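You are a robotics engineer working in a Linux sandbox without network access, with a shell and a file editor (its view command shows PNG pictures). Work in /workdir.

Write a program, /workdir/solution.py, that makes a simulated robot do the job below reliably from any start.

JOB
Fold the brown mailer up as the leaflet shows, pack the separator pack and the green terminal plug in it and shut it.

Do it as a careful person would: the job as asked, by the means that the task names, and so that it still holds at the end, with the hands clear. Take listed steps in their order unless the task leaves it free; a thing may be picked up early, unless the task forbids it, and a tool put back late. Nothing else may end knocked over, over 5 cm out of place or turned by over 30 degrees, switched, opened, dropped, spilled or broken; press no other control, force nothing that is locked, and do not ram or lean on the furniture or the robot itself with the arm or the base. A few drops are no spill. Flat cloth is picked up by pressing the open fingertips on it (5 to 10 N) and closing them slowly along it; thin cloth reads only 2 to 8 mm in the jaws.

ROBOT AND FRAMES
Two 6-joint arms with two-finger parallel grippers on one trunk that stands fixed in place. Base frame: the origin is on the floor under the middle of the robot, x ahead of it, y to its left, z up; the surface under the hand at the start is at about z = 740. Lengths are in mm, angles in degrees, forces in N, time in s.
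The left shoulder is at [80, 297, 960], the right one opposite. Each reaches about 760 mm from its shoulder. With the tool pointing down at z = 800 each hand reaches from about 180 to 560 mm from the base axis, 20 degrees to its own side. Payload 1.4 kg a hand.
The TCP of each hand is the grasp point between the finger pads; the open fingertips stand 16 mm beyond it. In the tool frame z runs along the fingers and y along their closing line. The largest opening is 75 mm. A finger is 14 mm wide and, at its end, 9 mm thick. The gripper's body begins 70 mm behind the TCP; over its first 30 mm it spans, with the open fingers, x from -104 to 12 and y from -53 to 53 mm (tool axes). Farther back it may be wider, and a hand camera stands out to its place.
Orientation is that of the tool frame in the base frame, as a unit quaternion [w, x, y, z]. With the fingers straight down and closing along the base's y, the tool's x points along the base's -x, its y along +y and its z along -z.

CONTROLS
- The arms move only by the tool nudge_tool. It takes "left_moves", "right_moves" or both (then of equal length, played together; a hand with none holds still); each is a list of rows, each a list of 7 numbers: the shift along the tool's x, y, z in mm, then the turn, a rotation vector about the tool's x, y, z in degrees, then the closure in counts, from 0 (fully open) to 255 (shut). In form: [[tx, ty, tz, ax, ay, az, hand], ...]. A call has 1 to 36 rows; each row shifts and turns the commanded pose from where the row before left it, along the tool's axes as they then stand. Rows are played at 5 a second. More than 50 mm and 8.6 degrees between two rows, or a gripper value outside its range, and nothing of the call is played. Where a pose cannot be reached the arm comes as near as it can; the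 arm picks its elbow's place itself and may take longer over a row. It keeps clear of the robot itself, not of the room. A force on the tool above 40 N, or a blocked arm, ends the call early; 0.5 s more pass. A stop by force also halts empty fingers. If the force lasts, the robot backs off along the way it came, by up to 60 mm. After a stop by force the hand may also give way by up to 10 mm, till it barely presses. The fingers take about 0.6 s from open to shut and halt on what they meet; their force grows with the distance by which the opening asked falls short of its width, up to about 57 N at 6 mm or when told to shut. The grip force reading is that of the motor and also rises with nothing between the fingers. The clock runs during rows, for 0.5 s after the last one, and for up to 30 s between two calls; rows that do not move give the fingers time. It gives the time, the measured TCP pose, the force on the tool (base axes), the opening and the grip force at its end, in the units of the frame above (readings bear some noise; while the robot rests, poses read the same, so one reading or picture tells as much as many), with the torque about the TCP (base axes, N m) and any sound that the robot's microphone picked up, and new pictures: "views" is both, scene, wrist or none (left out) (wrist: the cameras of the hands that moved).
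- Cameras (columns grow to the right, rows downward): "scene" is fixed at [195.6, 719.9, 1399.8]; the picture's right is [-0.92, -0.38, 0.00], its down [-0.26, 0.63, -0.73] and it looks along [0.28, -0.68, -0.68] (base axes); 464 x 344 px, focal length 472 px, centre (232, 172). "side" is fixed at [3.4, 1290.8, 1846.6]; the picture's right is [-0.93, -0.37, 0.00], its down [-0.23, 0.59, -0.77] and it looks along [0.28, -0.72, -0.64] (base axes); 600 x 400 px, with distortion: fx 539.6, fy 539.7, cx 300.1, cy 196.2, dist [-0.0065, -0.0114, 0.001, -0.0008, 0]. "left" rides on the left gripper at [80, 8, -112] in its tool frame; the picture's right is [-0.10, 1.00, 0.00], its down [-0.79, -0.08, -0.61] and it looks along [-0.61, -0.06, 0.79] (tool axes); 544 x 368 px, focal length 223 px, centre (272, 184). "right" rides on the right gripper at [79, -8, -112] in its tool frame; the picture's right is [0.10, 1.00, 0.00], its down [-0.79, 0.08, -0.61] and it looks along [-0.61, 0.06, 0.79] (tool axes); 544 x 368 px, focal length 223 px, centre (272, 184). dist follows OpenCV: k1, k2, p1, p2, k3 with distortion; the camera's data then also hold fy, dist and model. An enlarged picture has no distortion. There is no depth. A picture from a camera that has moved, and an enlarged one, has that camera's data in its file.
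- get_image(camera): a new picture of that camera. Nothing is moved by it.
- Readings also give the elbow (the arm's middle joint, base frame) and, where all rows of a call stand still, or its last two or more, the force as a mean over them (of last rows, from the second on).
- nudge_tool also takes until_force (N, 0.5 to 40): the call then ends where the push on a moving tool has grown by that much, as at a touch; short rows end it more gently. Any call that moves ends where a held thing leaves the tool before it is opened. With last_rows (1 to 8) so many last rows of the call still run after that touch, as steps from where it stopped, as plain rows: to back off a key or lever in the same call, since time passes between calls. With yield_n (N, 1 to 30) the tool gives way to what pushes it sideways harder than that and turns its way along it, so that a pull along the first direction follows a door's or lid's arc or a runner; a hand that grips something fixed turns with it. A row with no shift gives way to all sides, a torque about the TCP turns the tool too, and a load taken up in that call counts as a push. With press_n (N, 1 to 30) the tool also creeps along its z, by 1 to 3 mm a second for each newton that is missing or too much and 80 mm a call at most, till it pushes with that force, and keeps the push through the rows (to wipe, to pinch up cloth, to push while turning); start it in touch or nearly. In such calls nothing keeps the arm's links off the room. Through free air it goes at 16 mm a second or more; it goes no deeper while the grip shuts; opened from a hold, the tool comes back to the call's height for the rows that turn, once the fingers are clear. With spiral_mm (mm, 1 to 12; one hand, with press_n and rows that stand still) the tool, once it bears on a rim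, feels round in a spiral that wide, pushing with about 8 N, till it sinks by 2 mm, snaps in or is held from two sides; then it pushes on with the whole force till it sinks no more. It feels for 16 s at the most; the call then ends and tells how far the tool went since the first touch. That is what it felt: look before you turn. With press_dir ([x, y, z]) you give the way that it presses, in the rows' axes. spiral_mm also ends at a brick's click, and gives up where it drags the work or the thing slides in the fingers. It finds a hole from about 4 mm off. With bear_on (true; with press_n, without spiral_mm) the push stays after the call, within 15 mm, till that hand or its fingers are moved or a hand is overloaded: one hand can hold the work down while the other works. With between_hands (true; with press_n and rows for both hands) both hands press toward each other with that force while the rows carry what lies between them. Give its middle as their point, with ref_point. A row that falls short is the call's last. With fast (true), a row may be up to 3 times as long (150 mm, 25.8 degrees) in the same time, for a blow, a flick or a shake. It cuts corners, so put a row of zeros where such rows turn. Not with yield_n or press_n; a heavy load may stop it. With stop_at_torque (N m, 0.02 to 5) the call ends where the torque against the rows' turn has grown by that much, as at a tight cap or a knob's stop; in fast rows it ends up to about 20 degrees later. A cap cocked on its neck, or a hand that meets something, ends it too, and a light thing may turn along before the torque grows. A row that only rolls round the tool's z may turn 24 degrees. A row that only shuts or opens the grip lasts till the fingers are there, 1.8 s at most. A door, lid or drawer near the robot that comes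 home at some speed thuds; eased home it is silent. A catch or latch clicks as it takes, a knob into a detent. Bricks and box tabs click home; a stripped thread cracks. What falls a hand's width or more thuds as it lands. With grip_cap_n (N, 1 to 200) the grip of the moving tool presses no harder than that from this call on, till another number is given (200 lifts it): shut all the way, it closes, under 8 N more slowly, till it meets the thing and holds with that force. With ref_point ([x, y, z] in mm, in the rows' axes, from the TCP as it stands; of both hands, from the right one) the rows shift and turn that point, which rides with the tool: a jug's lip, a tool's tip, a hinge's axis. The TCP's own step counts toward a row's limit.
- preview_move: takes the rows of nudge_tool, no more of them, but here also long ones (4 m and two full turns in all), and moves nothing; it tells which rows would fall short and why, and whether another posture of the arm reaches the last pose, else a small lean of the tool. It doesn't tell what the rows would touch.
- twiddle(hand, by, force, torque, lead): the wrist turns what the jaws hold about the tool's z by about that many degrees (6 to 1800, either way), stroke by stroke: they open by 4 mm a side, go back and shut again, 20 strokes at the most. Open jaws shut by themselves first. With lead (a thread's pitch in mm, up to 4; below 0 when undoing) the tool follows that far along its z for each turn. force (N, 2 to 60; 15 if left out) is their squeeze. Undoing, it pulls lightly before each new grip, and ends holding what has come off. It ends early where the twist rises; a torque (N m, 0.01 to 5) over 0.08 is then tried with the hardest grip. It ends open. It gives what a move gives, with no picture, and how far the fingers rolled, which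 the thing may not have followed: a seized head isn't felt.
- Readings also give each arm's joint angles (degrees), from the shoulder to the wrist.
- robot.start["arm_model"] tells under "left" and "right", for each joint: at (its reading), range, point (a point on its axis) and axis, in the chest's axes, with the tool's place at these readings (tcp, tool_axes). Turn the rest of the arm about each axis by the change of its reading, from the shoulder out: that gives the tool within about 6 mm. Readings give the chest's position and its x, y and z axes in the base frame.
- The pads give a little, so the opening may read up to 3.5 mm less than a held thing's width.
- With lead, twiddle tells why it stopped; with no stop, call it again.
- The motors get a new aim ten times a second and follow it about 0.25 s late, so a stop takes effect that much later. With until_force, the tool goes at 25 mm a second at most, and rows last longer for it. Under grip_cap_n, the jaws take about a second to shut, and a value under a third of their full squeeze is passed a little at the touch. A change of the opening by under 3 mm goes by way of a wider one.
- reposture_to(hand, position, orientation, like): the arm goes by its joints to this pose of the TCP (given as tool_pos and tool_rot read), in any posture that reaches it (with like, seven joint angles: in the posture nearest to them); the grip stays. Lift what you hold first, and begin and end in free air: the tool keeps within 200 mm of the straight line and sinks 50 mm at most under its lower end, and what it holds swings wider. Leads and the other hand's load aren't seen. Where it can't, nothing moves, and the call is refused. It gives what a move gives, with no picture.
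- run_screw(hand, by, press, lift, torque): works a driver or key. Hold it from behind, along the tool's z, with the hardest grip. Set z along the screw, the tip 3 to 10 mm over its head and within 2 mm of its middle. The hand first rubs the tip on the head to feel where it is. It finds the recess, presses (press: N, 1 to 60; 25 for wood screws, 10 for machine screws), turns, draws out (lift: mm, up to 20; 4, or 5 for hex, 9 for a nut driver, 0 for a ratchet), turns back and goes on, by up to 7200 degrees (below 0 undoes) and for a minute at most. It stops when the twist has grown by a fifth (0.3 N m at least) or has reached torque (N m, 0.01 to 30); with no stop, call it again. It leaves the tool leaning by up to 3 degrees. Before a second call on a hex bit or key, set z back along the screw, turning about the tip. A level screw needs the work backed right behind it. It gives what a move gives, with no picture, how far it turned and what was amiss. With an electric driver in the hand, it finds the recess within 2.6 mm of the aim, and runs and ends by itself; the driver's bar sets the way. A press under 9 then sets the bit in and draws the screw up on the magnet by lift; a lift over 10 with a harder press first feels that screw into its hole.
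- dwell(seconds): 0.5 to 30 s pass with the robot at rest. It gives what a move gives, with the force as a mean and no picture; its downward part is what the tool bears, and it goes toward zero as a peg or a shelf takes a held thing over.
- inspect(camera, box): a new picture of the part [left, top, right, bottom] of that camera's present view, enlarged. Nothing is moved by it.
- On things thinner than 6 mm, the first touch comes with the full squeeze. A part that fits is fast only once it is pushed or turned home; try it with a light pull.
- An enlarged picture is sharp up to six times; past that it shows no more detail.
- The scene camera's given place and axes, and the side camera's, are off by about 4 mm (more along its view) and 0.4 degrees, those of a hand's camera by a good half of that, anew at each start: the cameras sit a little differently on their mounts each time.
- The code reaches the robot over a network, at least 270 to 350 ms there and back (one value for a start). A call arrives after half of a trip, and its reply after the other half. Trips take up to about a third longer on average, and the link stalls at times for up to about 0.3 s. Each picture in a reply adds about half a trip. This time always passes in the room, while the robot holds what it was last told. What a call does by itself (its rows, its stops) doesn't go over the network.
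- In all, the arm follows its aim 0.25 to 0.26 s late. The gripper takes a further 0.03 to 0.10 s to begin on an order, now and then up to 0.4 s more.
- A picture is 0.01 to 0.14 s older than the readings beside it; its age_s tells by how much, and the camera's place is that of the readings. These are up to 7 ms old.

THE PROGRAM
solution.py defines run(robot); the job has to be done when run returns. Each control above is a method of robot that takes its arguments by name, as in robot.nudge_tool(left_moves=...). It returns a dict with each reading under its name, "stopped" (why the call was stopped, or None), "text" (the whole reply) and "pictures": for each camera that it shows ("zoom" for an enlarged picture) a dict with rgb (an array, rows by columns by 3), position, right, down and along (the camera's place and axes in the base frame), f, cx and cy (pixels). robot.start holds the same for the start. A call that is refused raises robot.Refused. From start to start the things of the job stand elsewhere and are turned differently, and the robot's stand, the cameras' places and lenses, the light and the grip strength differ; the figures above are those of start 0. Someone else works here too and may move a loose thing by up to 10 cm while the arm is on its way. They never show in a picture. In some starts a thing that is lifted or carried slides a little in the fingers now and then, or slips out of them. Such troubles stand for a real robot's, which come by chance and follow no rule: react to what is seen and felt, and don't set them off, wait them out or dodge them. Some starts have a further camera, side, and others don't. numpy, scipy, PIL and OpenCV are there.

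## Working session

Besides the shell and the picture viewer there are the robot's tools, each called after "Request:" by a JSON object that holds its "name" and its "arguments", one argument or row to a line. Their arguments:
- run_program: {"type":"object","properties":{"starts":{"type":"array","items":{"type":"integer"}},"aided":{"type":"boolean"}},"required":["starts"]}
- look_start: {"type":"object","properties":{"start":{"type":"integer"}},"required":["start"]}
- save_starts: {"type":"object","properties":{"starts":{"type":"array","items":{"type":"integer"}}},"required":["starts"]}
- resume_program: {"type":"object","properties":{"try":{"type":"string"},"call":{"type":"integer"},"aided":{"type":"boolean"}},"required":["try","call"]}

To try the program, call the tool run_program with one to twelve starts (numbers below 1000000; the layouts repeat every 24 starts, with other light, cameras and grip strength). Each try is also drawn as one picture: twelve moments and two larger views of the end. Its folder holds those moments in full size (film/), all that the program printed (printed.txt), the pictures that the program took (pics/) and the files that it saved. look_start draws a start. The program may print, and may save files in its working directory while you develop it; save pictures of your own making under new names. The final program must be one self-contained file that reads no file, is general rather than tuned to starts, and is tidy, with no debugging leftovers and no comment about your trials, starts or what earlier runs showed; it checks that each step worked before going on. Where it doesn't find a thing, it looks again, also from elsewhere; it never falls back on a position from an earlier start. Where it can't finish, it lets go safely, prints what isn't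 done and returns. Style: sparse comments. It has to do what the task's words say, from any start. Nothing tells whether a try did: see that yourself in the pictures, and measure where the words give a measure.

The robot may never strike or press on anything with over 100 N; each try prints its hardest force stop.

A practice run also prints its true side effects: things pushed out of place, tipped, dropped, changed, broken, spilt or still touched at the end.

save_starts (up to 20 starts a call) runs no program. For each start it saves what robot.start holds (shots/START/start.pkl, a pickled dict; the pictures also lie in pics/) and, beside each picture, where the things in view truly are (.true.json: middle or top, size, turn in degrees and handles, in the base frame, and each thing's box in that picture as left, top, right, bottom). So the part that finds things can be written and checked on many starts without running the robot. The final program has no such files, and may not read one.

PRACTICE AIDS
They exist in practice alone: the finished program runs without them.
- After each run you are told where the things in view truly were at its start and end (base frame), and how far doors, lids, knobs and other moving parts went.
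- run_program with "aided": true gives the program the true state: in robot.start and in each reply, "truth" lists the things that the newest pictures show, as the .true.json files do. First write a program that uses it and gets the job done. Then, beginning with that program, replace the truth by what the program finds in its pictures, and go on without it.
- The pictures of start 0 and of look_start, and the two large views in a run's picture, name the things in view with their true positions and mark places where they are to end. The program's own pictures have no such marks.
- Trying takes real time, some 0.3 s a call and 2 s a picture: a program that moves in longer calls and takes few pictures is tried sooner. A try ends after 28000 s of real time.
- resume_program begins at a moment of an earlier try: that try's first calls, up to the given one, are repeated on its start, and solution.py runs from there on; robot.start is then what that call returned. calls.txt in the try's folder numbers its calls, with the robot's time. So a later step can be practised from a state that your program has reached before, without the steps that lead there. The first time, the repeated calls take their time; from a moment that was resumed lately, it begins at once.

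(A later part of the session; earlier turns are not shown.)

View /workdir/view/a.png

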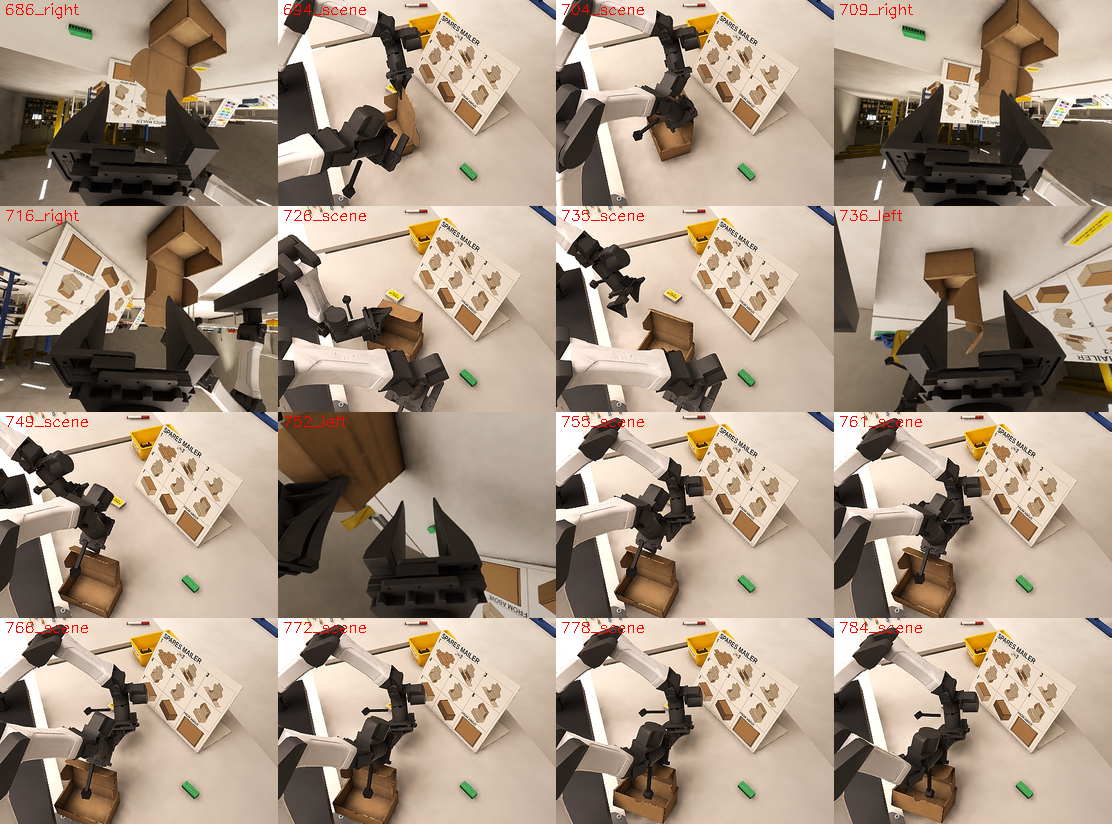

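```bash
cd /workdir; wc -l src/*.py steps.py dev.py solution.py tools/*; cat solution.py; cat src/a_base.py
```

```text
  345 src/a_base.py
   46 src/b_box.py
  267 src/c_vision.py
   69 src/c_wpush.py
   83 src/d_skills.py
  397 src/e_job.py
   32 steps.py
  118 dev.py
   11 solution.py
   25 tools/armchk.py
   11 tools/bar.py
   53 tools/calib0.py
   34 tools/calib1.py
   39 tools/clear.py
   82 tools/dry.py
   29 tools/geo.py
    3 tools/last.sh
   12 tools/marg.py
   10 tools/mont.py
   24 tools/opt.py
   24 tools/ov.py
   13 tools/reach.py
   12 tools/sheet.py
   14 tools/stiff.py
   17 tools/top.py
 1770 total
exec(open('/workdir/dev.py').read())
def prelude(J):
    A=J.arms
    for h in HANDS: A[h].resync()
    for h in HANDS: A.go(h,Aim(grip=gap(24)),wait=2,slippery=True); A.go(h,Aim(A[h].aim.p+80*UP))
    for h in HANDS: sync(A,h)
    retruth(J); J.watch_lid('left'); J.look('left'); A.go('right',J.straddle('right',90,24)); J.clamp_side('right')
    J.leave_side=lambda h,f=J.leave_side: h=='right' and f(h)
def run(robot):
    J=devjob(robot); J.restore('066_start22','box')
    guard(J,prelude,wings,tuck,shut)
"""Folds a roll-end mailer, packs two things in it and shuts it."""
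import re
from collections import namedtuple

import cv2
import numpy as np
from scipy.ndimage import map_coordinates
from scipy.spatial.transform import Rotation

TABLE = 740.0
HANDS = ("left", "right")
SIDE = {"left": -1, "right": 1}
OTHER = {"left": "right", "right": "left"}
OPEN, SHUT = 0, 255
UP = np.array([0.0, 0.0, 1.0])
DOWN = np.diag([-1.0, 1.0, -1.0])


class Trouble(Exception):
    pass


class Stopped(Trouble):
    pass


def sin(a):
    return np.sin(np.radians(a))


def cos(a):
    return np.cos(np.radians(a))


def wrap(a):
    return (a + 180) % 360 - 180


def azimuth(d):
    return np.degrees(np.arctan2(d[1], d[0]))


def rot(vector):
    return cv2.Rodrigues(np.radians(np.array(vector, float)))[0]


def unrot(R):
    return np.degrees(cv2.Rodrigues(np.array(R, float))[0][:, 0])


def rx(a):
    return rot([a, 0, 0])


def ry(a):
    return rot([0, a, 0])


def rz(a):
    return rot([0, 0, a])


def gap(width):
    return float(np.clip(255 * (1 - width / 75), 0, 255))


class Frame:
    """An origin and axes in the base frame; mirrored axes turn a right hand's moves into a left hand's."""

    def __init__(self, origin, R):
        self.origin, self.R = np.array(origin, float), R

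    def __call__(self, x, y, z):
        return self.origin + self.R @ [x, y, z]

    def local(self, p):
        return (p - self.origin) @ self.R

    def sub(self, x, y, turn=0, z=0):
        return Frame(self(x, y, z), self.R @ rz(turn))

    def side(self, hand):
        return Frame(self.origin, self.R @ np.diag([SIDE[hand], 1.0, 1.0]))

    def tool(self, camera, lean=0, toward=None, first=np.eye(3)):
        """Fingers down, the camera at an azimuth, the hand leaning toward an azimuth (the camera's if none)."""
        toward = camera if toward is None else toward
        R = self.R @ first @ rz(toward) @ ry(lean) @ rz(camera - toward + 180) @ DOWN
        return R * [1, np.sign(np.linalg.det(R)), 1]


WORLD = Frame([0, 0, TABLE], np.eye(3))

# ---------------------------------------------------------------- arms

JOINT_SIGN = {"left": np.array([-1.0, 1, 1, 1, 1, 1]), "right": np.array([1.0, 1, 1, 1, -1, -1])}
JOINT_ZERO = np.array([0.0, 0, 90, 90, 90, 0])
JOINT_LOW = np.array([-148.0, -88, 2, -88, 2, -118])
JOINT_HIGH = np.array([173.0, 118, 175, 88, 178, 118])
JOINT_AXIS = np.array([[0.0, 0, 1], [0, 1, 0], [0, 1, 0], [0, 1, 0], [1, 0, 0], [0, 0, 1]])
JOINT_POINT = np.array([[0.0, 0, 0], [20, 0, 960], [20, 0, 1224], [265, 0, 1284], [265, 0, 1210], [265, 0, 1210]])
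JOINT_STIFFNESS = np.array([80.0, 80, 80, 10, 10, 10])
JOINT_FRICTION = np.array([0.32, 1.1, 0.55, 0.6, 0.7, 0.47])
JOINT_MIDDLE = np.array([20.0, 30, 100, 35, 90, 0])
TIP_AT_ZERO = np.array([221.0, 0, 1027.7])
FOOT = {"left": np.array([60.0, 300, 0]), "right": np.array([60.0, -300, 0])}
TIP = np.array([0.0, 0, 16])


def forward(hand, q):
    """The fingertips' pose, and each joint's point and axis."""
    R, t, points, axes = np.eye(3), FOOT[hand], [], []
    for axis, point, sign, a in zip(JOINT_AXIS, JOINT_POINT, JOINT_SIGN[hand], q - JOINT_ZERO):
        points.append(R @ point + t)
        axes.append(R @ axis * sign)
        Q = rot(axis * a * sign)
        t = t + R @ (point - Q @ point)
        R = R @ Q
    return R @ TIP_AT_ZERO + t, R @ DOWN, np.array(points), np.array(axes)


def inverse(hand, p, R):
    """The joint angles for a pose of the fingertips, and their least margin in degrees."""
    G = R @ DOWN
    wrist = p - FOOT[hand] + G @ (JOINT_POINT[4] - TIP_AT_ZERO)
    a1 = azimuth(wrist)
    M = rz(-a1) @ G
    pitch, a5, a6 = np.degrees([np.arctan2(M[0, 2], M[2, 2]), -np.arcsin(np.clip(M[1, 2], -1, 1)),
                                np.arctan2(M[1, 0], M[1, 1])])
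    r = np.hypot(*wrist[:2]) + 74 * sin(pitch) - 20
    z = wrist[2] + 74 * cos(pitch) - 960
    upper, fore = 264, np.hypot(245, 60)
    c = (r * r + z * z - upper ** 2 - fore ** 2) / (2 * upper * fore)
    bend = np.degrees(np.arccos(np.clip(c, -1, 1)))
    a2 = azimuth([z, r]) - azimuth([upper + fore * cos(bend), fore * sin(bend)])
    a3 = bend - azimuth([60, 245])
    q = np.array([a1, a2, a3, pitch - a2 - a3, a5, a6]) * JOINT_SIGN[hand] + JOINT_ZERO
    return q, min((q - JOINT_LOW).min(), (JOINT_HIGH - q).min(), bend - 12 - 100 * max(c - 1, 0))


def torques(points, axes, at, force):
    return np.einsum("ij,ij->i", axes, np.cross(at - points, force)) / 1000


def weight_torques(hand, q):
    p, R, points, axes = forward(hand, q)
    links = [((points[1] + points[2]) / 2, 1.3, 2), ((points[2] + points[3]) / 2, 1.0, 3),
             ((points[3] + points[4]) / 2, 0.45, 4), (points[4] + R @ [0, 0, 20], 0.4, 5),
             (p + R @ [-35, 0, -111], 0.7, 6)]
    return sum(torques(points, axes, c, -9.81 * m * UP) * (np.arange(6) < n) for c, m, n in links)


def error_terms(hand, q):
    """What a joint's reading is off by is a sum of these: an offset, a flex and a gain."""
    return np.array([np.ones(6), weight_torques(hand, q), np.radians(q - JOINT_MIDDLE)])


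Aim = namedtuple("Aim", "p R grip force at", defaults=(None, None, None, (0, 0, 0), (0, 0, 0)))


class Arm:
    """Turns true fingertip poses into commands that allow for the joints' errors, friction and softness."""

    def __init__(self, name, reading):
        self.name, self.drift = name, np.zeros(6)
        self.errors, self.camera_error = np.zeros((3, 6)), np.zeros(6)
        self.read(reading)
        self.aim = Aim(grip=gap(self.width))
        self.resync()

    def read(self, reading):
        w, x, y, z = reading[self.name + "_tool_rot"]
        R = Rotation.from_quat([x, y, z, w]).as_matrix()
        self.measured = np.array(reading[self.name + "_tool_pos"]) + R @ TIP, R
        self.q = inverse(self.name, *self.measured)[0]
        self.width = reading[self.name + "_grip_width"]
        self.force = np.array(reading[self.name + "_force"])

    def resync(self):
        self.command, self.q_aim = self.measured, self.q
        self.aim = Aim(*self.pose(), self.aim.grip)

    def error(self, q):
        return (self.errors * error_terms(self.name, q)).sum(0)

    def pose(self):
        return forward(self.name, self.q + self.error(self.q))[:2]

    def recalibrate(self, errors, camera_error):
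        self.errors, self.camera_error = errors, camera_error
        p, R = forward(self.name, self.q_aim + self.error(self.q_aim))[:2]
        self.aim = self.aim._replace(p=p, R=R)

    def solve(self, aim):
        true, margin = inverse(self.name, aim.p, aim.R)
        q = true - self.error(true - self.error(true))
        return true, q, min(margin, (q - JOINT_LOW).min() - 2, (JOINT_HIGH - q).min() - 2)

    def steps(self, aims, step, turn, swing):
        last, out = self.aim, []
        for aim in aims:
            aim = Aim(*(old if new is None else new for old, new in zip(last, aim)))
            w, push = unrot(last.R.T @ aim.R), np.subtract(aim.force, last.force)
            n = max(np.linalg.norm(aim.p - last.p) / step, np.linalg.norm(w) / turn, np.linalg.norm(push) / 4, 1)
            if swing:
                start, end = (inverse(self.name, a.p, a.R)[0] for a in (last, aim))
                n = max(n, np.abs(end - start).max() / turn)
            n = int(np.ceil(n - 1e-6))
            for t in np.arange(1, n + 1) / n:
                p, R = last.p + (aim.p - last.p) * t, last.R @ rot(w * t)
                if swing and t < 1:
                    p, R = forward(self.name, start + (end - start) * t)[:2]
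                out.append(Aim(p, R, aim.grip, last.force + push * t, aim.at))
            last = aim
        return out

    def commands(self, steps):
        q_last, drift, out = self.q_aim, self.drift, []
        for aim in steps:
            true, q, margin = self.solve(aim)
            if margin < 0:
                raise Trouble(f"the {self.name} hand cannot reach {aim.p.round()}")
            drift, q_last = np.clip(drift + (q - q_last) / 0.25, -1, 1), q
            free = max(0, 1 - np.linalg.norm(aim.force) / 6)
            give = np.degrees(torques(*forward(self.name, true)[2:], aim.p + aim.at, aim.force) / JOINT_STIFFNESS)
            out.append(np.clip(q + free * drift * JOINT_FRICTION + give, JOINT_LOW + 1.5, JOINT_HIGH - 1.5))
        return out, q_last, drift

    def rows(self, joints, grips):
        (p, R), out = self.command, []
        for q, grip in zip(joints, grips):
            P, Q = forward(self.name, q)[:2]
            shift = R.T @ (P - Q @ TIP - p + R @ TIP)
            out.append([*map(float, shift), *map(float, unrot(R.T @ Q)), int(round(grip))])
            p, R = P, Q
        return out, (p, R)


class Arms:
    def __init__(self, robot):
        self.robot, self.reply, self.heard, self.adrift = robot, robot.start, "", set()
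        self.arm = {h: Arm(h, robot.start) for h in HANDS}

    def __getitem__(self, hand):
        return self.arm[hand]

    def take(self, reply):
        self.reply = reply
        self.heard += " ".join(line for line in reply["text"].lower().splitlines() if "sound" in line or "heard" in line)
        for arm in self.arm.values():
            arm.read(reply)

    def play(self, joints, grips, check=True, slippery=False, **options):
        """Plays joint commands, halving any step that is too long for one row."""
        for _ in range(4):
            rows = {h: self[h].rows(joints[h], grips[h])[0] for h in joints}
            sizes = np.array([[np.linalg.norm(np.divide(r[:6], [48, 48, 48, 8.2, 8.2, 8.2])) for r in v] for v in rows.values()])
            for i in np.flatnonzero(sizes.max(0) > 1)[::-1]:
                for h in joints:
                    before = joints[h][i - 1] if i else inverse(h, *self[h].command)[0]
                    joints[h].insert(i, (before + joints[h][i]) / 2)
                    grips[h].insert(i, grips[h][i])
            if sizes.max() <= 1:
                break
        for i in range(0, sizes.shape[1], 36):
            parts = {h: self[h].rows(joints[h][i:i + 36], grips[h][i:i + 36]) for h in joints}
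            moves = {h + "_moves": part[0] for h, part in parts.items()}
            text = self.robot.preview_move(**moves)["text"] if check else ""
            if "fall short" in text:
                if i:
                    self.hold_still(joints)
                raise Trouble(text)
            self.take(self.robot.nudge_tool(**moves, **options))
            for h, part in parts.items():
                self[h].command = part[1]
                self[h].aim = self[h].aim._replace(grip=part[0][-1][6])
            if slippery and "left the tool" in (self.reply["stopped"] or ""):
                done = i + int(re.search(r"row (\d+)", self.reply["stopped"])[1]) - 1
                rest = {h: (joints[h][done:], grips[h][done:]) if h in joints else
                        ([inverse(h, *arm.command)[0]] * (sizes.shape[1] - done), [arm.aim.grip] * (sizes.shape[1] - done))
                        for h, arm in self.arm.items()}
                for arm in self.arm.values():
                    arm.command = arm.measured
                self.adrift = set(HANDS)
                return self.play(*({h: rest[h][k] for h in HANDS} for k in (0, 1)), False, True)
            if self.reply["stopped"]:
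                for arm in self.arm.values():
                    arm.resync()
                self.adrift = set(HANDS)
                raise Stopped(self.reply["stopped"])

    def anchor(self, hand):
        """Rows are relative and a stop leaves their origin in doubt; this sets it anew, in free air."""
        p, R = self[hand].command
        self.take(self.robot.reposture_to(hand=hand, position=(p - R @ TIP).tolist(), like=list(self.reply[hand + "_joint angles"]),
                                          orientation=np.roll(Rotation.from_matrix(R).as_quat(), 1).tolist()))
        self.adrift.discard(hand)

    def hold_still(self, hands):
        for h in hands:
            command = self[h].command
            self[h].resync()
            self[h].command = command

    def move(self, paths, step=25, turn=6, wait=0, swing=False, **options):
        steps = {h: self[h].steps(aims, step, turn, swing) for h, aims in paths.items()}
        count = max(map(len, steps.values())) + wait
        steps = {h: s + s[-1:] * (count - len(s)) for h, s in steps.items()}
        plans = {h: self[h].commands(s) for h, s in steps.items()}
        self.play({h: plan[0] for h, plan in plans.items()}, {h: [a.grip for a in s] for h, s in steps.items()}, **options)
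        for h, plan in plans.items():
            self[h].aim, self[h].q_aim, self[h].drift = steps[h][-1], *plan[1:]

    def go(self, hand, *aims, **options):
        self.move({hand: aims}, **options)

    def settle(self, *hands, tolerance=1.5, tries=3):
        """Nudges joints that friction has left short of their aim."""
        for _ in range(tries):
            joints = {}
            for arm in map(self.arm.get, hands):
                if np.linalg.norm(arm.pose()[0] - arm.aim.p) > tolerance:
                    lead, short = inverse(arm.name, *arm.command)[0] - arm.q, arm.q_aim - arm.q
                    off, way = np.abs(short) > 0.17, np.sign(short)
                    extra = np.clip(way * lead - np.abs(short) + 0.2, JOINT_FRICTION, 2 * JOINT_FRICTION)
                    joints[arm.name] = [np.where(off, arm.q_aim + way * extra, arm.q + lead / 2)]
                    arm.drift = np.where(off, way, arm.drift)
            if not joints:
                break
            self.play(joints, {h: [self[h].aim.grip] for h in joints}, check=False)

    def insist(self, hand, most=9, tolerance=1.5):
        """Pushes harder, up to a force, where a load holds the hand off its aim."""
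        arm = self[hand]
        for _ in range(3):
            short = arm.aim.p - arm.pose()[0]
            if np.linalg.norm(short) < tolerance:
                break
            points, axes = forward(hand, arm.q)[2:]
            J = np.cross(axes, arm.aim.p - points)
            force = arm.aim.force + np.linalg.solve(J.T / JOINT_STIFFNESS @ J / 1000, short)
            self.go(hand, Aim(force=force * min(1, most / np.linalg.norm(force))), wait=1, check=False)

    def dwell(self, seconds):
        self.take(self.robot.dwell(seconds=seconds))
```

```bash
cd /workdir; cat src/b_box.py src/d_skills.py
```

```text
# ---------------------------------------------------------------- the mailer

# In the mailer's frame x runs to its right and y toward the lid.
CARD = 1.5
HALF_WIDTH, HALF_DEPTH, HEIGHT = 85.6, 53.4, 60.0
Panel = namedtuple("Panel", "parent hinge heading outline")


def both_halves(half):
    return half + [(-x, y) for x, y in half[::-1]]


def make_panels():
    ear = [(83.4, 55.3), (129, 55.3), (132.7, 59), (132.7, 96), (108, 109.7), (83.4, 111.3)]
    panels = {
        "base": Panel(None, (0, 0), 0, both_halves([(85.6, -53.4), (85.6, 53.4)])),
        "front wall": Panel("base", (0, -53.4), 270, both_halves([(4, -102.7), (9, -106.7), (11, -113), (83.4, -113), (83.4, -53.4)])),
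        "back wall": Panel("base", (0, 53.4), 90, both_halves([(83.4, 53.4), (83.4, 113.5)])),
        "lid": Panel("back wall", (0, 113.5), 90, both_halves([(77.8, 113.5), (77.8, 218)])),
        "tuck flap": Panel("lid", (0, 218), 90, both_halves([(73.5, 218), (73.5, 249), (71.5, 258.5), (66.5, 266), (59, 270.5), (51, 272)])),
    }
    for hand, s in SIDE.items():
        for name, parent, x, outline in (
                ("front ear", "front wall", 83.4, [(x, -y) for x, y in ear[::-1]]),
                ("back ear", "back wall", 83.4, ear),
                ("outer wall", "base", 85.6, [(85.6, -54), (145.9, -54), (145.9, 54), (85.6, 54)]),
                ("wall top", hand + " outer wall", 145.9, [(145.9, -51.3), (150.6, -51.3), (150.6, 51.3), (145.9, 51.3)]),
                ("inner wall", hand + " wall top", 150.6, [(150.6, -51.3), (208.8, -48.8), (208.8, 48.8), (150.6, 51.3)]),
                ("lid wing", "lid", 77.8, [(77.8, 115), (84, 115), (95, 120), (103, 126), (112, 135), (121, 146), (129.4, 159),
                                           (129.4, 194.5), (77.8, 212.5)])):
            panels[f"{hand} {name}"] = Panel(parent, (s * x, 0), 90 - 90 * s, [(s * x, y) for x, y in outline[::s]])
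    return panels


PANELS = make_panels()


def unfold(frame, angles):
    """For each panel, the frame that takes its flat outline to where it stands."""
    frames = {None: frame.sub(0, 0, z=CARD / 2)}
    for name, panel in PANELS.items():
        parent, pivot = frames[panel.parent], np.array([*panel.hinge, 0])
        Q = rot(np.array([sin(panel.heading), -cos(panel.heading), 0]) * angles.get(name, 0))
        frames[name] = Frame(parent(*(pivot - Q @ pivot)), parent.R @ Q)
    return frames

# ---------------------------------------------------------------- folding moves

def hinge_of(box, hand, name, along=0):
    """A frame on a flat flap's hinge, its x toward the free edge, and the flap's length."""
    panel = PANELS[name]
    x, y = np.abs(panel.hinge[0]), panel.hinge[1]
    frame = box.side(hand).sub(x, along) if x else box.side(hand).sub(along, y, panel.heading)
    return frame, np.abs(np.subtract(panel.outline, panel.hinge) @ [cos(panel.heading), sin(panel.heading)]).max()


def astride(hinge, length, camera, lean, width=75, rocked=-1.5, z=1, grip=OPEN, press=0, share=0.1):
    """An open hand over a flat flap: the far finger pins the card behind the hinge, the near one is at the edge."""
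    tilt = ry(-rocked)
    p = hinge(length + 2.5 - 75, 0, z) + hinge.R @ tilt @ [width / 2, 0, 5.5 * sin(lean)]
    return Aim(p, hinge.tool(camera, lean, first=tilt), grip, -press * UP, (share - 0.5) * width * hinge.R @ tilt[:, 0])


def round_hinge(length, angle, preload=6, depth=12):
    """Where a fingertip pushes a flap to an angle: below its edge at first, then on its outer face."""
    t = np.clip((angle - 80) / 50, 0, 1)
    edge = np.array([length * cos(angle) - preload, 0, max(length * sin(angle) - depth, 6)])
    face = np.array([(length - depth - 1) * cos(angle) + 4 * sin(angle), 0, (length - depth - 1) * sin(angle) + 4])
    return edge * (1 - t) + face * t


def between(start, end, step=9):
    return np.linspace(start, end, int(abs(end - start) / step) + 2)


def sweep(hinge, length, start, end, preload=6, width=0):
    return [Aim(hinge(*round_hinge(length, a, preload) - [width / 2, 0, 0])) for a in between(start, end)]


def edgewise(flap, x, y, heading, camera, out=0):
    """A hand that pinches a flap, its tips at a point of the flat outline; it comes from a heading, its camera to one side."""
    along, across = (flap.R @ [cos(a), sin(a), 0] for a in (heading, heading + 90 * camera))
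    return Aim(flap(x, y, 0) + out * along, np.array([across, np.cross(-along, across), -along]).T)


def on_back_ear(box, hand, wall, slant, spot, out=0, ear=90):
    """The tips lie at a spot up the wall and out from it; with no slant the hand stands square to the wall."""
    flap = unfold(box.side(hand), {"back wall": wall, "right back ear": ear})["right back ear"]
    return edgewise(flap, 83.4 + spot[1], HALF_DEPTH + spot[0], slant, -1, out)


def on_front_wall(box, wall, out=0, spot=(-51, 24)):
    return edgewise(unfold(box, {"front wall": wall})["front wall"], spot[0], -HALF_DEPTH - spot[1], 270, -1, out)


def on_lid(box, hand, angles, out=0, panel="lid", spot=(40, 203)):
    return edgewise(unfold(box.side(hand), angles)[panel], *spot, 45, -1, out)


def posed(angles, lid, tuck=0):
    """The angles with the lid at a tilt from upright, whatever the back wall's."""
    return {**angles, "lid": lid + 90 - angles["back wall"], "tuck flap": tuck}


def palm(box, angles, off=0, press=0):
    """Two fingertips on the lid's back, one near its hinge: the lid takes the hand's tilt."""
    flap = unfold(box, angles)["lid"]
    R = Frame(flap.origin, flap.R @ rx(180)).tool(180, 20)
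    return Aim(flap(0, 113.5 + 30, -off - 2.5), R, gap(38), -press * UP, flap.R @ [0, -10, 0])


def on_tuck(box, angles, off=0):
    """The shut fingers' tip on the tuck's outer face; it rolls from its front edge to its back edge."""
    flap = unfold(box, angles)["tuck flap"]
    facing = angles["back wall"] + angles["lid"] + angles["tuck flap"] - 180
    R = box.tool(270, 22 + max(facing - 28, 0) * 0.58)
    edge = 5 if facing > 22 else -6
    return Aim(flap(0, 218 + 39 - edge, -off - CARD / 2) + edge * R[:, 0], R, SHUT)


def tipped(box, angle):
    """The mailer rocked back on its back wall's hinge."""
    pivot, Q = np.array([0, HALF_DEPTH, 0]), rx(-angle)
    return Frame(box(*(pivot - Q @ pivot)), box.R @ Q)


def blend(a, b, t):
    return a.sub(*a.local(b.origin)[:2] * t, azimuth(b.R[:, 0] @ a.R) * t)
```

```bash
cd /workdir; cat src/e_job.py
```

```text
# ---------------------------------------------------------------- the job

SURVEY = ((190, 0, 130, 270, 10, None), (140, 60, 80, 270, 30, None), (140, -10, 70, 270, 25, 0), (125, 20, 70, 240, 0, None),
          (130, 0, 70, 305, 0, None), (155, 30, 140, 0, 0, None), (130, -60, 80, 0, 25, None), (155, 60, 90, 22, 10, 0),
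          (200, 110, 120, 315, 30, None))
FLAT_SPOT = WORLD.sub(344, 0, -90)
PASS_SPOT = WORLD.sub(385, -10, -135)
BEND_SPOT = WORLD.sub(355, 35, -45)
PACK_SPOT = WORLD.sub(395, 0, -90)
TUCK_SPOT = WORLD.sub(405, -15, -45)
SHUT_SPOT = WORLD.sub(365, -45, -45)
WORK_SPOT = WORLD.sub(425, 0, -90)
EAR_SPOT = (21, 22)
NONE = np.zeros(3)


class Job:
    def __init__(self, robot):
        self.robot, self.arms = robot, Arms(robot)
        self.box, self.angles = None, {}

    def views(self, *hands):
        return [View(self.robot.get_image(camera=h)["pictures"][h], self.arms[h]) for h in hands]

    def look(self, *hands, scan={}, free=()):
        """Updates the mailer's pose; hinges in scan are sought over a range of angles, free ones near their last."""
        views = self.views(*hands)
        box, angles, *_ = track(views, self.box, self.angles, unsure=list(scan), reaches=(14, 8, 5))
        for name, (low, high) in scan.items():
            angles[name] = max(between(low, high, 2.5), key=lambda a: evidence(views, Shape(box, {**angles, name: a}), name))
        self.box, self.angles, count, share = track(views, box, angles, [*scan, *free])
        return count, share

    def survey(self):
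        pictures = self.robot.start["pictures"]
        views = [View(pictures["scene"])] + [View(pictures[h], self.arms[h]) for h in HANDS]
        stand = WORLD.sub(350, np.clip(find_blank(views)[0].origin[1], -60, 80), -90)
        views = []
        for x, y, z, *attitude in SURVEY:
            self.arms.move({h: [Aim(stand.side(h)(x, y, z), stand.side(h).tool(*attitude), OPEN)] for h in HANDS},
                           step=35, turn=7, swing=True, wait=2)
            views += self.views(*HANDS)
        self.box, seen = calibrate(self.arms, views, find_blank(views)[0])
        return seen

    def aside(self, *hands, out=200):
        sides = {h: FLAT_SPOT.side(h) for h in hands}
        self.arms.move({h: [Aim(s(out, 10, 125), s.tool(310, 20), force=NONE)] for h, s in sides.items()}, step=35, swing=True)
        for hand in self.arms.adrift & set(hands):
            self.arms.anchor(hand)

    def find_flat(self, *hands):
        views = self.views(*hands)
        box, _, count, share = track(views, self.box, self.angles, reaches=(30, 20, 12, 6, 4, 3), spread=40)
        if count < 60 or share < 0.7:
            self.aside(*HANDS)
            views = self.views(*HANDS)
            box, _, count, share = track(views, find_blank(views)[0], self.angles, reaches=(14, 8, 5, 3))
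        self.box = box
        return count, share

    def slide(self, goal):
        arms, used = self.arms, None
        for _ in range(20):
            off = goal.local(self.box.origin)
            if abs(off[0]) < 14 and abs(off[1]) < 7 and abs(azimuth(self.box.R[:, 0] @ goal.R)) < 4:
                return
            shove, hand = plan_shove(self.box, goal)
            if hand != used:
                self.aside(OTHER[hand], out=320)
            used, start = hand, shove.place + 11 * shove.out

            def at(place, z, force=NONE):
                p = self.box(place.real, place.imag, z)
                return Aim(p, reaching(hand, p), SHUT, force)
            arms.go(hand, at(start, 70), step=35, swing=True, wait=2)
            before = self.box
            self.find_flat(hand)
            if np.linalg.norm(self.box.origin - before.origin) > 20 or arms[hand].aim.p[2] > TABLE + 80:
                continue
            arms.go(hand, at(start, 8), wait=1)
            arms.settle(hand, tries=1)
            path = shove.shifts + shove.turns * shove.place
            arms.go(hand, at(start, -1, -1.5 * UP), *[at(p, -1, -1.5 * UP) for p in path], step=10, wait=2)
            lag = path[-1] - complex(*self.box.local(arms[hand].pose()[0])[:2])
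            if 3 < abs(lag) < 45:
                arms.go(hand, at(path[-1] + 0.9 * lag, -1, -1.5 * UP), step=8, wait=2)
            self.note(hand[0], np.round(shove.place), np.round(path[-1]), self.box.local(arms[hand].pose()[0]), arms[hand].force @ self.box.R)
            back = complex(*self.box.local(arms[hand].pose()[0])[:2]) + 4 * shove.out * shove.turns[-1]
            arms.go(hand, at(back, 8), at(back, 110), wait=2)
            self.box = self.box.sub(shove.shifts[-1].real, shove.shifts[-1].imag, np.degrees(np.angle(shove.turns[-1])))
            self.find_flat(hand)
        raise Trouble("the blank could not be slid into place")

    def pry(self, hand, name, along, camera, lean):
        """Pinches a flat flap's edge and rocks the hand until the crease keeps the edge off the table."""
        arms = self.arms
        for attempt in range(14):
            def over(*args, **options):
                return astride(*hinge_of(self.box, hand, name, along + (0, 5, -5)[attempt % 3]), camera, lean, *args, **options)
            arms.go(hand, over(z=40), swing=not attempt, wait=2, grip_cap_n=200)
            self.look(hand, scan={name: (0, 40)})
            if self.enough(name, attempt):
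                return
            rocked, share = -1.5, (0.5, 0.4, 0.6)[attempt % 3]
            try:
                arms.go(hand, over(z=15), over(z=9), over(z=5), step=15, wait=1)
                arms.settle(hand, tries=1)
                arms.go(hand, over(press=20, share=share), wait=1)
                arms.go(hand, over(70, grip=SHUT, press=20, share=share), wait=4, grip_cap_n=13)
                width = arms[hand].width
                if width > hinge_of(self.box, hand, name)[1]:
                    rocked = 30
                    arms.go(hand, *[over(width - 0.07 * a, a, grip=SHUT, press=18) for a in between(0, rocked, 6)])
                self.note(width)
            except Stopped as e:
                self.note(e)
                rocked = min(rocked, 15)
            arms.go(hand, *[over(75, rocked, press=6)] * 2, over(75, rocked, z=25), grip_cap_n=200)
        raise Trouble(f"the {name} could not be lifted")

    def hold(self, hand, out, along, attitude, width=60, press=15):
        side = self.box.side(hand)
        self.arms.go(hand, Aim(side(out, along, 90), side.tool(*attitude), gap(width)), swing=True)
        self.arms.go(hand, *[Aim(side(out, along, z)) for z in (18, 11, 6)], Aim(side(out, along, 3), force=-press * UP), wait=1)

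    def rise(self, hand, height=70):
        self.arms.go(hand, Aim(self.arms[hand].aim.p + 5 * UP, force=NONE), Aim(self.arms[hand].aim.p + height * UP))

    def crease(self, hand, name, along, angle):
        """Bends a pried side flap with one fingertip."""
        arms, (hinge, length) = self.arms, hinge_of(self.box, hand, name, along)
        arms.go(hand, Aim(hinge(length + 14, 0, 80), hinge.tool(270, 30, 0), SHUT), *[Aim(hinge(length + 14, 0, z)) for z in (16, 5)], wait=1)
        arms.go(hand, *sweep(hinge, length, 10, 10), step=8, wait=1)
        arms.go(hand, *sweep(hinge, length, 10, angle), wait=4)
        back = sweep(hinge, length, angle - 4, 0.55 * angle, 0)
        arms.go(hand, *back, Aim(back[-1].p + 35 * hinge.R[:, 0]), Aim(hinge(length, 10, 100), hinge.tool(270, 15, 0), OPEN), wait=1)
        self.look(hand, scan={name: (0, 120)})

    def grip_back_ear(self, hand, slant, spot):
        def on(out):
            wall = self.angles.get("back wall", 0)
            return on_back_ear(self.box, hand, wall, slant - out / 5, spot, out, min(self.angles[hand + " back ear"], 90))
        self.arms.go(hand, on(85)._replace(grip=gap(36)), swing=True, wait=2)
        self.look(hand, free=[hand + " back ear", "back wall"])
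        self.arms.go(hand, on(25), on(0), step=15, wait=1)
        self.arms.settle(hand)
        self.arms.go(hand, Aim(grip=SHUT), wait=3)

    def tip_back(self):
        """Creases the back wall by an ear and lays it flat again, which lifts the base and the front wall."""
        arms, start = self.arms, self.box

        def on(wall, slant=33, box=PASS_SPOT):
            return on_back_ear(box, "right", wall, slant, EAR_SPOT)
        self.grip_back_ear("right", 3, EAR_SPOT)
        arms.go("right", *[on(0, 3, blend(start, PASS_SPOT, t)) for t in np.linspace(0, 1, 12)], wait=1)
        arms.go("right", Aim(grip=gap(16)), Aim(), on(0), wait=1)
        arms.settle("right")
        arms.go("right", Aim(grip=SHUT), wait=3)
        self.note("regripped")
        arms.go("right", *[on(a)._replace(force=-3 * UP) for a in between(0, 90, 6)], wait=1)
        self.note("stroke")
        arms.dwell(20)
        arms.go("right", *map(on, between(84, 0, 6)), Aim(force=NONE), wait=1)
        self.box, self.angles["back wall"] = PASS_SPOT, 47
        self.note("tipped")

    def raise_front(self):
        arms, start, tilt = self.arms, self.box, self.angles["back wall"]
        up = tipped(start, tilt)
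        arms.go("left", on_front_wall(up, 0, 75)._replace(grip=gap(65)), swing=True, wait=1)
        self.note("before")
        arms.go("left", on_front_wall(up, 0), step=15, wait=1)
        arms.go("left", Aim(grip=SHUT), wait=3)
        self.note("gripped")
        arms.go("right", Aim(grip=gap(36)), wait=1)
        arms.go("right", on_back_ear(start, "right", 0, 10, EAR_SPOT, 90))
        self.aside("right", out=260)
        arms.go("left", *[on_front_wall(tipped(blend(start, BEND_SPOT, t / 2), tilt * (1 - t)), 90 * t) for t in np.linspace(0, 1, 10)],
                *[on_front_wall(blend(start, BEND_SPOT, t), 90) for t in np.linspace(0.5, 1, 6)], wait=1)
        arms.go("left", Aim(force=-6 * UP), wait=2)
        self.box, self.angles["front wall"] = BEND_SPOT, 90
        self.box = BEND_SPOT.sub(0, BEND_SPOT.local(arms["left"].pose()[0])[1] + HALF_DEPTH + 1)
        self.watch("right")
        self.look("right", free=["back wall", "front wall"])
        spot = self.box.local(arms["left"].pose()[0])[::2]
        self.note("upright", spot)
        arms.go("left", *[on_front_wall(self.box, a, 0, spot)._replace(force=-3 * UP) for a in between(90, 148, 6)], wait=1)
        self.note("over")
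        arms.dwell(30)
        arms.dwell(10)
        arms.go("left", *[on_front_wall(self.box, a, 0, spot) for a in between(140, 90, 6)], Aim(force=-12 * UP), wait=1)
        self.look("right", scan={"back wall": (15, 55)}, free=["front wall"])

    def watch(self, hand):
        side = self.box.side(hand)
        self.arms.go(hand, Aim(side(190, -70, 130), side.tool(290, 25), OPEN, NONE), step=35, swing=True, wait=2)

    def turn_front_ear(self, hand, attitude=(255, 50, 345)):
        arms, side = self.arms, self.box.side(hand)
        corner = side.sub(83.4, -HALF_DEPTH - 35 * cos(self.angles["front wall"]))

        def behind(a, z=32, off=6):
            return Aim(corner(39 * cos(a) + off * sin(a), 39 * sin(a) - off * cos(a), z))
        arms.go(hand, behind(0, 90, 18)._replace(R=side.tool(*attitude), grip=SHUT), swing=True)
        arms.go(hand, behind(0, off=18), wait=1)
        arms.go(hand, *map(behind, between(0, 155)), wait=8)
        self.note("over")
        arms.go(hand, *map(behind, between(150, 105)), behind(100, 50), behind(90, 75), Aim(side(190, -70, 110), side.tool(290, 25), OPEN), wait=1)
        self.look(hand, scan={hand + " front ear": (0, 120)}, free=["front wall"])

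    def raise_back(self):
        arms, spot = self.arms, (22, 24)
        self.hold("right", 122, 0, (255, 40, 345), 0, 6)
        arms.go("left", Aim(force=NONE), Aim(grip=gap(24)), wait=1)
        arms.go("left", on_front_wall(self.box, 90, 90))
        self.look("left", scan={"back wall": (15, 55)}, free=["front wall"])
        self.grip_back_ear("left", 48, spot)
        self.rise("right")
        self.aside("right", out=260)
        start, wall = self.box, self.angles["back wall"]
        arms.go("left", *[on_back_ear(blend(start, WORK_SPOT, t), "left", wall + (86 - wall) * t, 48, spot) for t in np.linspace(0, 1, 12)], wait=1)
        arms.go("left", on_back_ear(WORK_SPOT, "left", 88, 48, spot, ear=88)._replace(force=-12 * UP), wait=1)
        self.box = WORK_SPOT
        self.angles.update({"back wall": 88, "left back ear": 88})
        self.watch("right")
        self.look("right", free=["back wall", "lid", "right back ear", "front wall", "right front ear"])

    def roll_side(self, hand):
        """Lifts the side with one finger, then straddles it: the inner finger rolls the inner wall down."""
        arms, side = self.arms, self.box.side(hand)

        def finger(x, z, width, tilt, lean=45):
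            return Aim(side(x, lean - 17, z) + side.R @ ry(tilt)[:, 0] * width / 2, side.tool(270, lean, first=ry(tilt)), gap(width))

        def pushing(outer, inner, width, tilt, depth):
            x, _, z = round_hinge(58.2, outer + inner, 6, depth)
            return finger(HALF_WIDTH + 65 * cos(outer) + x, max(65 * sin(outer) + z, 7), width, tilt)
        arms.go(hand, finger(225, 80, 0, 35), swing=True)
        arms.go(hand, finger(225, 18, 0, 35), finger(225, 7, 0, 35), wait=1)
        arms.go(hand, *[pushing(*a) for a in ((0, 22, 0, 35, 20), (0, 40, 0, 35, 20), (10, 40, 0, 35, 20), (22, 40, 0, 35, 20), (35, 40, 0, 30, 20),
                                               (50, 40, 0, 25, 20), (65, 42, 10, 25, 20), (80, 45, 35, 25, 20), (90, 50, 54, 25, 18))], step=10)
        self.note("up")
        arms.go(hand, pushing(90, 65, 54, 25, 16), pushing(90, 90, 52, 22, 14), finger(44, 48, 44, 14, 50), finger(47, 37, 41, 4, 55),
                finger(48, 33, 40, 0, 57), step=10, wait=1, slippery=True)
        self.note("over")
        arms.settle(hand, tries=2)
        arms.go(hand, finger(59.5, 30, 30, -4, 57), finger(72.5, 27, 20, -9, 57), finger(80, 24, 13, -9, 57), step=8, wait=3, slippery=True)
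        self.note("narrow")
        low, high = finger(81, 16, 13, -9, 57), finger(80, 24, 13, -9, 57)
        arms.heard = ""
        for attempt in range(6):
            pressed = low._replace(force=-(20 + attempt) * UP, at=low.R @ [10, 0, -88])
            arms.go(hand, low._replace(grip=SHUT), step=4, wait=4, slippery=True, grip_cap_n=6 + 2 * attempt)
            self.note("squeezed")
            arms.go(hand, pressed._replace(grip=SHUT), *[pressed._replace(grip=gap(w)) for w in (12, 12, 14, 14)], wait=1, slippery=True)
            self.note("pressed")
            arms.go(hand, low, high, slippery=True, grip_cap_n=200)
            if "click" in arms.heard:
                break
        else:
            raise Trouble(f"the tabs of the {hand} wall did not click home")
        arms.go(hand, finger(72, 32, 24, -4, 55), step=8, wait=2, slippery=True)
        self.angles.update({f"{hand} {name}": 90 for name in ("outer wall", "wall top", "inner wall", "front ear", "back ear")})

    def straddle(self, hand, z, width, lean=45):
        side = self.box.side(hand)
        return Aim(side(83.3, lean - 25, z), side.tool(270, lean), gap(width), NONE, NONE)

    def clamp_side(self, hand):
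        self.arms.go(hand, self.straddle(hand, 30, 24), wait=1)
        self.arms.go(hand, Aim(grip=SHUT), wait=3)
        self.arms.go(hand, Aim(force=-13 * UP), wait=1)

    def leave_back_ear(self):
        self.arms.go("left", Aim(force=NONE), Aim(grip=gap(24)), wait=1)
        self.arms.go("left", on_back_ear(self.box, "left", 88, 40, (22, 24), 85))
        self.watch("left")
        self.look("left", free=["back wall", "lid", "left back ear", "front wall"])

    def carry(self, hand, goal):
        """Slides the mailer to a spot with the hand that holds it."""
        start, (p, R) = self.box, self.arms[hand].pose()
        aim = self.arms[hand].aim
        spot = np.r_[start.local(p)[:2], aim.p[2] - TABLE]
        frames = [blend(start, goal, t) for t in np.linspace(0, 1, 8)[1:]]
        self.arms.go(hand, *[Aim(f(*spot), f.R @ start.R.T @ aim.R, force=-2 * UP) for f in frames], wait=1)
        self.arms.settle(hand)
        self.box = goal

    def leave_side(self, hand):
        self.arms.go(hand, Aim(force=NONE), Aim(grip=gap(24)), wait=1, slippery=True)
        self.arms.go(hand, self.straddle(hand, 95, 24))

    def clamp_lid(self, hand):
        """Pinches the lid from above, across the tuck's crease."""
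        arms = self.arms
        arms.go(hand, on_lid(self.box, hand, self.angles, spot=(108, 236))._replace(grip=gap(50)), swing=True, wait=2)
        self.look(*HANDS, free=["back wall", "lid", "tuck flap"])
        arms.go(hand, *[on_lid(self.box, hand, self.angles, spot=spot) for spot in ((100, 236), (60, 226), (40, 203))], step=15, wait=1)
        arms.settle(hand)
        arms.go(hand, Aim(grip=SHUT), wait=3)
        arms.go(hand, Aim(force=-5 * UP), wait=1)
        self.note("clamped")

    def leave_lid(self, hand):
        self.arms.go(hand, Aim(grip=gap(40), force=NONE), wait=2)
        self.arms.go(hand, *[on_lid(self.box, hand, self.angles, spot=spot) for spot in ((60, 228), (108, 238))])

    def fold_wing(self, hand, angle=148):
        arms, side = self.arms, self.box.side(hand)

        def behind(a, up=0, off=6):
            t = min(a / 100, 1)
            wing = unfold(side, {**self.angles, "right lid wing": a})["right lid wing"]
            return Aim(wing(77.8 + 39, 178 + up, -off), side.tool(270, 22 + 13 * t, 345 - 55 * t), SHUT)
        arms.go(hand, behind(0, 50, 20), swing=True)
        arms.go(hand, behind(0, off=20), wait=1)
        arms.go(hand, *map(behind, between(0, angle)), wait=1)
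        arms.insist(hand, 5)
        self.note("over")
        arms.go(hand, *map(behind, between(angle - 5, 60)), behind(50, off=20), wait=1)
        self.watch_lid(hand)
        self.look(hand, scan={hand + " lid wing": (0, 120)}, free=["lid"])

    def watch_lid(self, hand):
        side = self.box.side(hand)
        self.arms.go(hand, Aim(side(170, -50, 190), side.tool(300, 45), OPEN, NONE), step=35, swing=True, wait=2)

    def bend_tuck(self):
        """Turns the mailer by its lid, then creases the tuck and draws the lid half down by it."""
        arms = self.arms
        self.carry("left", TUCK_SPOT)
        arms.go("left", Aim(grip=gap(24)), wait=2)
        self.watch_lid("right")
        self.look("right", free=["back wall", "lid", "tuck flap"])

        def on(lid, tuck, out=0):
            return on_lid(self.box, "left", posed(self.angles, lid, tuck), out, "tuck flap", (25, 240))
        lid = self.angles["lid"] + self.angles["back wall"] - 90
        arms.go("left", on(lid, 0), wait=1)
        arms.settle("left")
        arms.go("left", Aim(grip=SHUT), wait=3)
        self.aside("right", out=300)
        arms.go("left", *[on(lid, a)._replace(force=-6 * UP) for a in between(0, 92, 6)], wait=3)
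        self.note("turned")
        arms.go("left", *[on(lid, a) for a in between(86, 47, 6)], wait=1)
        self.box = SHUT_SPOT
        arms.go("left", on(lid, 47), Aim(), Aim(grip=gap(30)), step=12, wait=2)
        arms.go("left", on(lid, 47, 70))
        self.angles = posed(self.angles, lid, 47)
        side = self.box.side("left")
        arms.go("left", Aim(side(130, 0, 200)), Aim(side(150, 60, 130), side.tool(0, 35), OPEN), swing=True, wait=2)
        self.note("free")

    def shut(self):
        arms = self.arms

        def tip(lid, tuck, off=0):
            return on_tuck(self.box, posed(self.angles, lid, tuck), off)

        def flat(lid, off=0, press=0):
            return palm(self.box, posed(self.angles, lid), off, press)
        self.look("left", scan={"tuck flap": (20, 70)}, free=["back wall", "lid", "front wall"])
        lid, tuck = self.angles["lid"] + self.angles["back wall"] - 90, self.angles["tuck flap"]
        arms.go("right", tip(lid, tuck, 28), swing=True)
        arms.go("right", tip(lid, tuck, 6), wait=1)
        arms.settle("right")
        arms.go("right", *[tip(a, tuck + 8)._replace(force=(a / 30 - 4) * UP) for a in between(lid, 48, 5)], step=8, wait=1)
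        arms.insist("right", 5)
        self.angles = posed(self.angles, 48, tuck + 8)
        self.note("down")
        arms.go("left", flat(48, 35), swing=True, wait=2)
        self.look("left", free=["back wall", "lid", "tuck flap"])
        arms.go("left", flat(48, 15), flat(48, 6), flat(48, 0, 10), wait=2)
        self.note("palm")
        for a, b in ((49, 70), (50, 88), (51, 101), (53, 109), (60, 109), (66, 108)):
            arms.move({"right": [tip(a, b)._replace(force=None)], "left": [flat(a, 0, 10)]}, step=6, wait=1)
            arms.insist("right")
            self.note(a, b)
        arms.go("right", tip(66, 108, 25), tip(55, 100, 60))
        self.note("let go")
        arms.go("left", *[flat(a, 0, 14) for a in between(66, 96, 5)], wait=2)
        self.note("home")
        arms.dwell(20)
        arms.go("left", flat(92, 5), flat(88, 60), wait=2)
        self.note("released")
        arms.dwell(20)
        self.note("later")

    def enough(self, name, attempt):
        return self.angles[name] > 8

    def note(self, *a):
        pass
```

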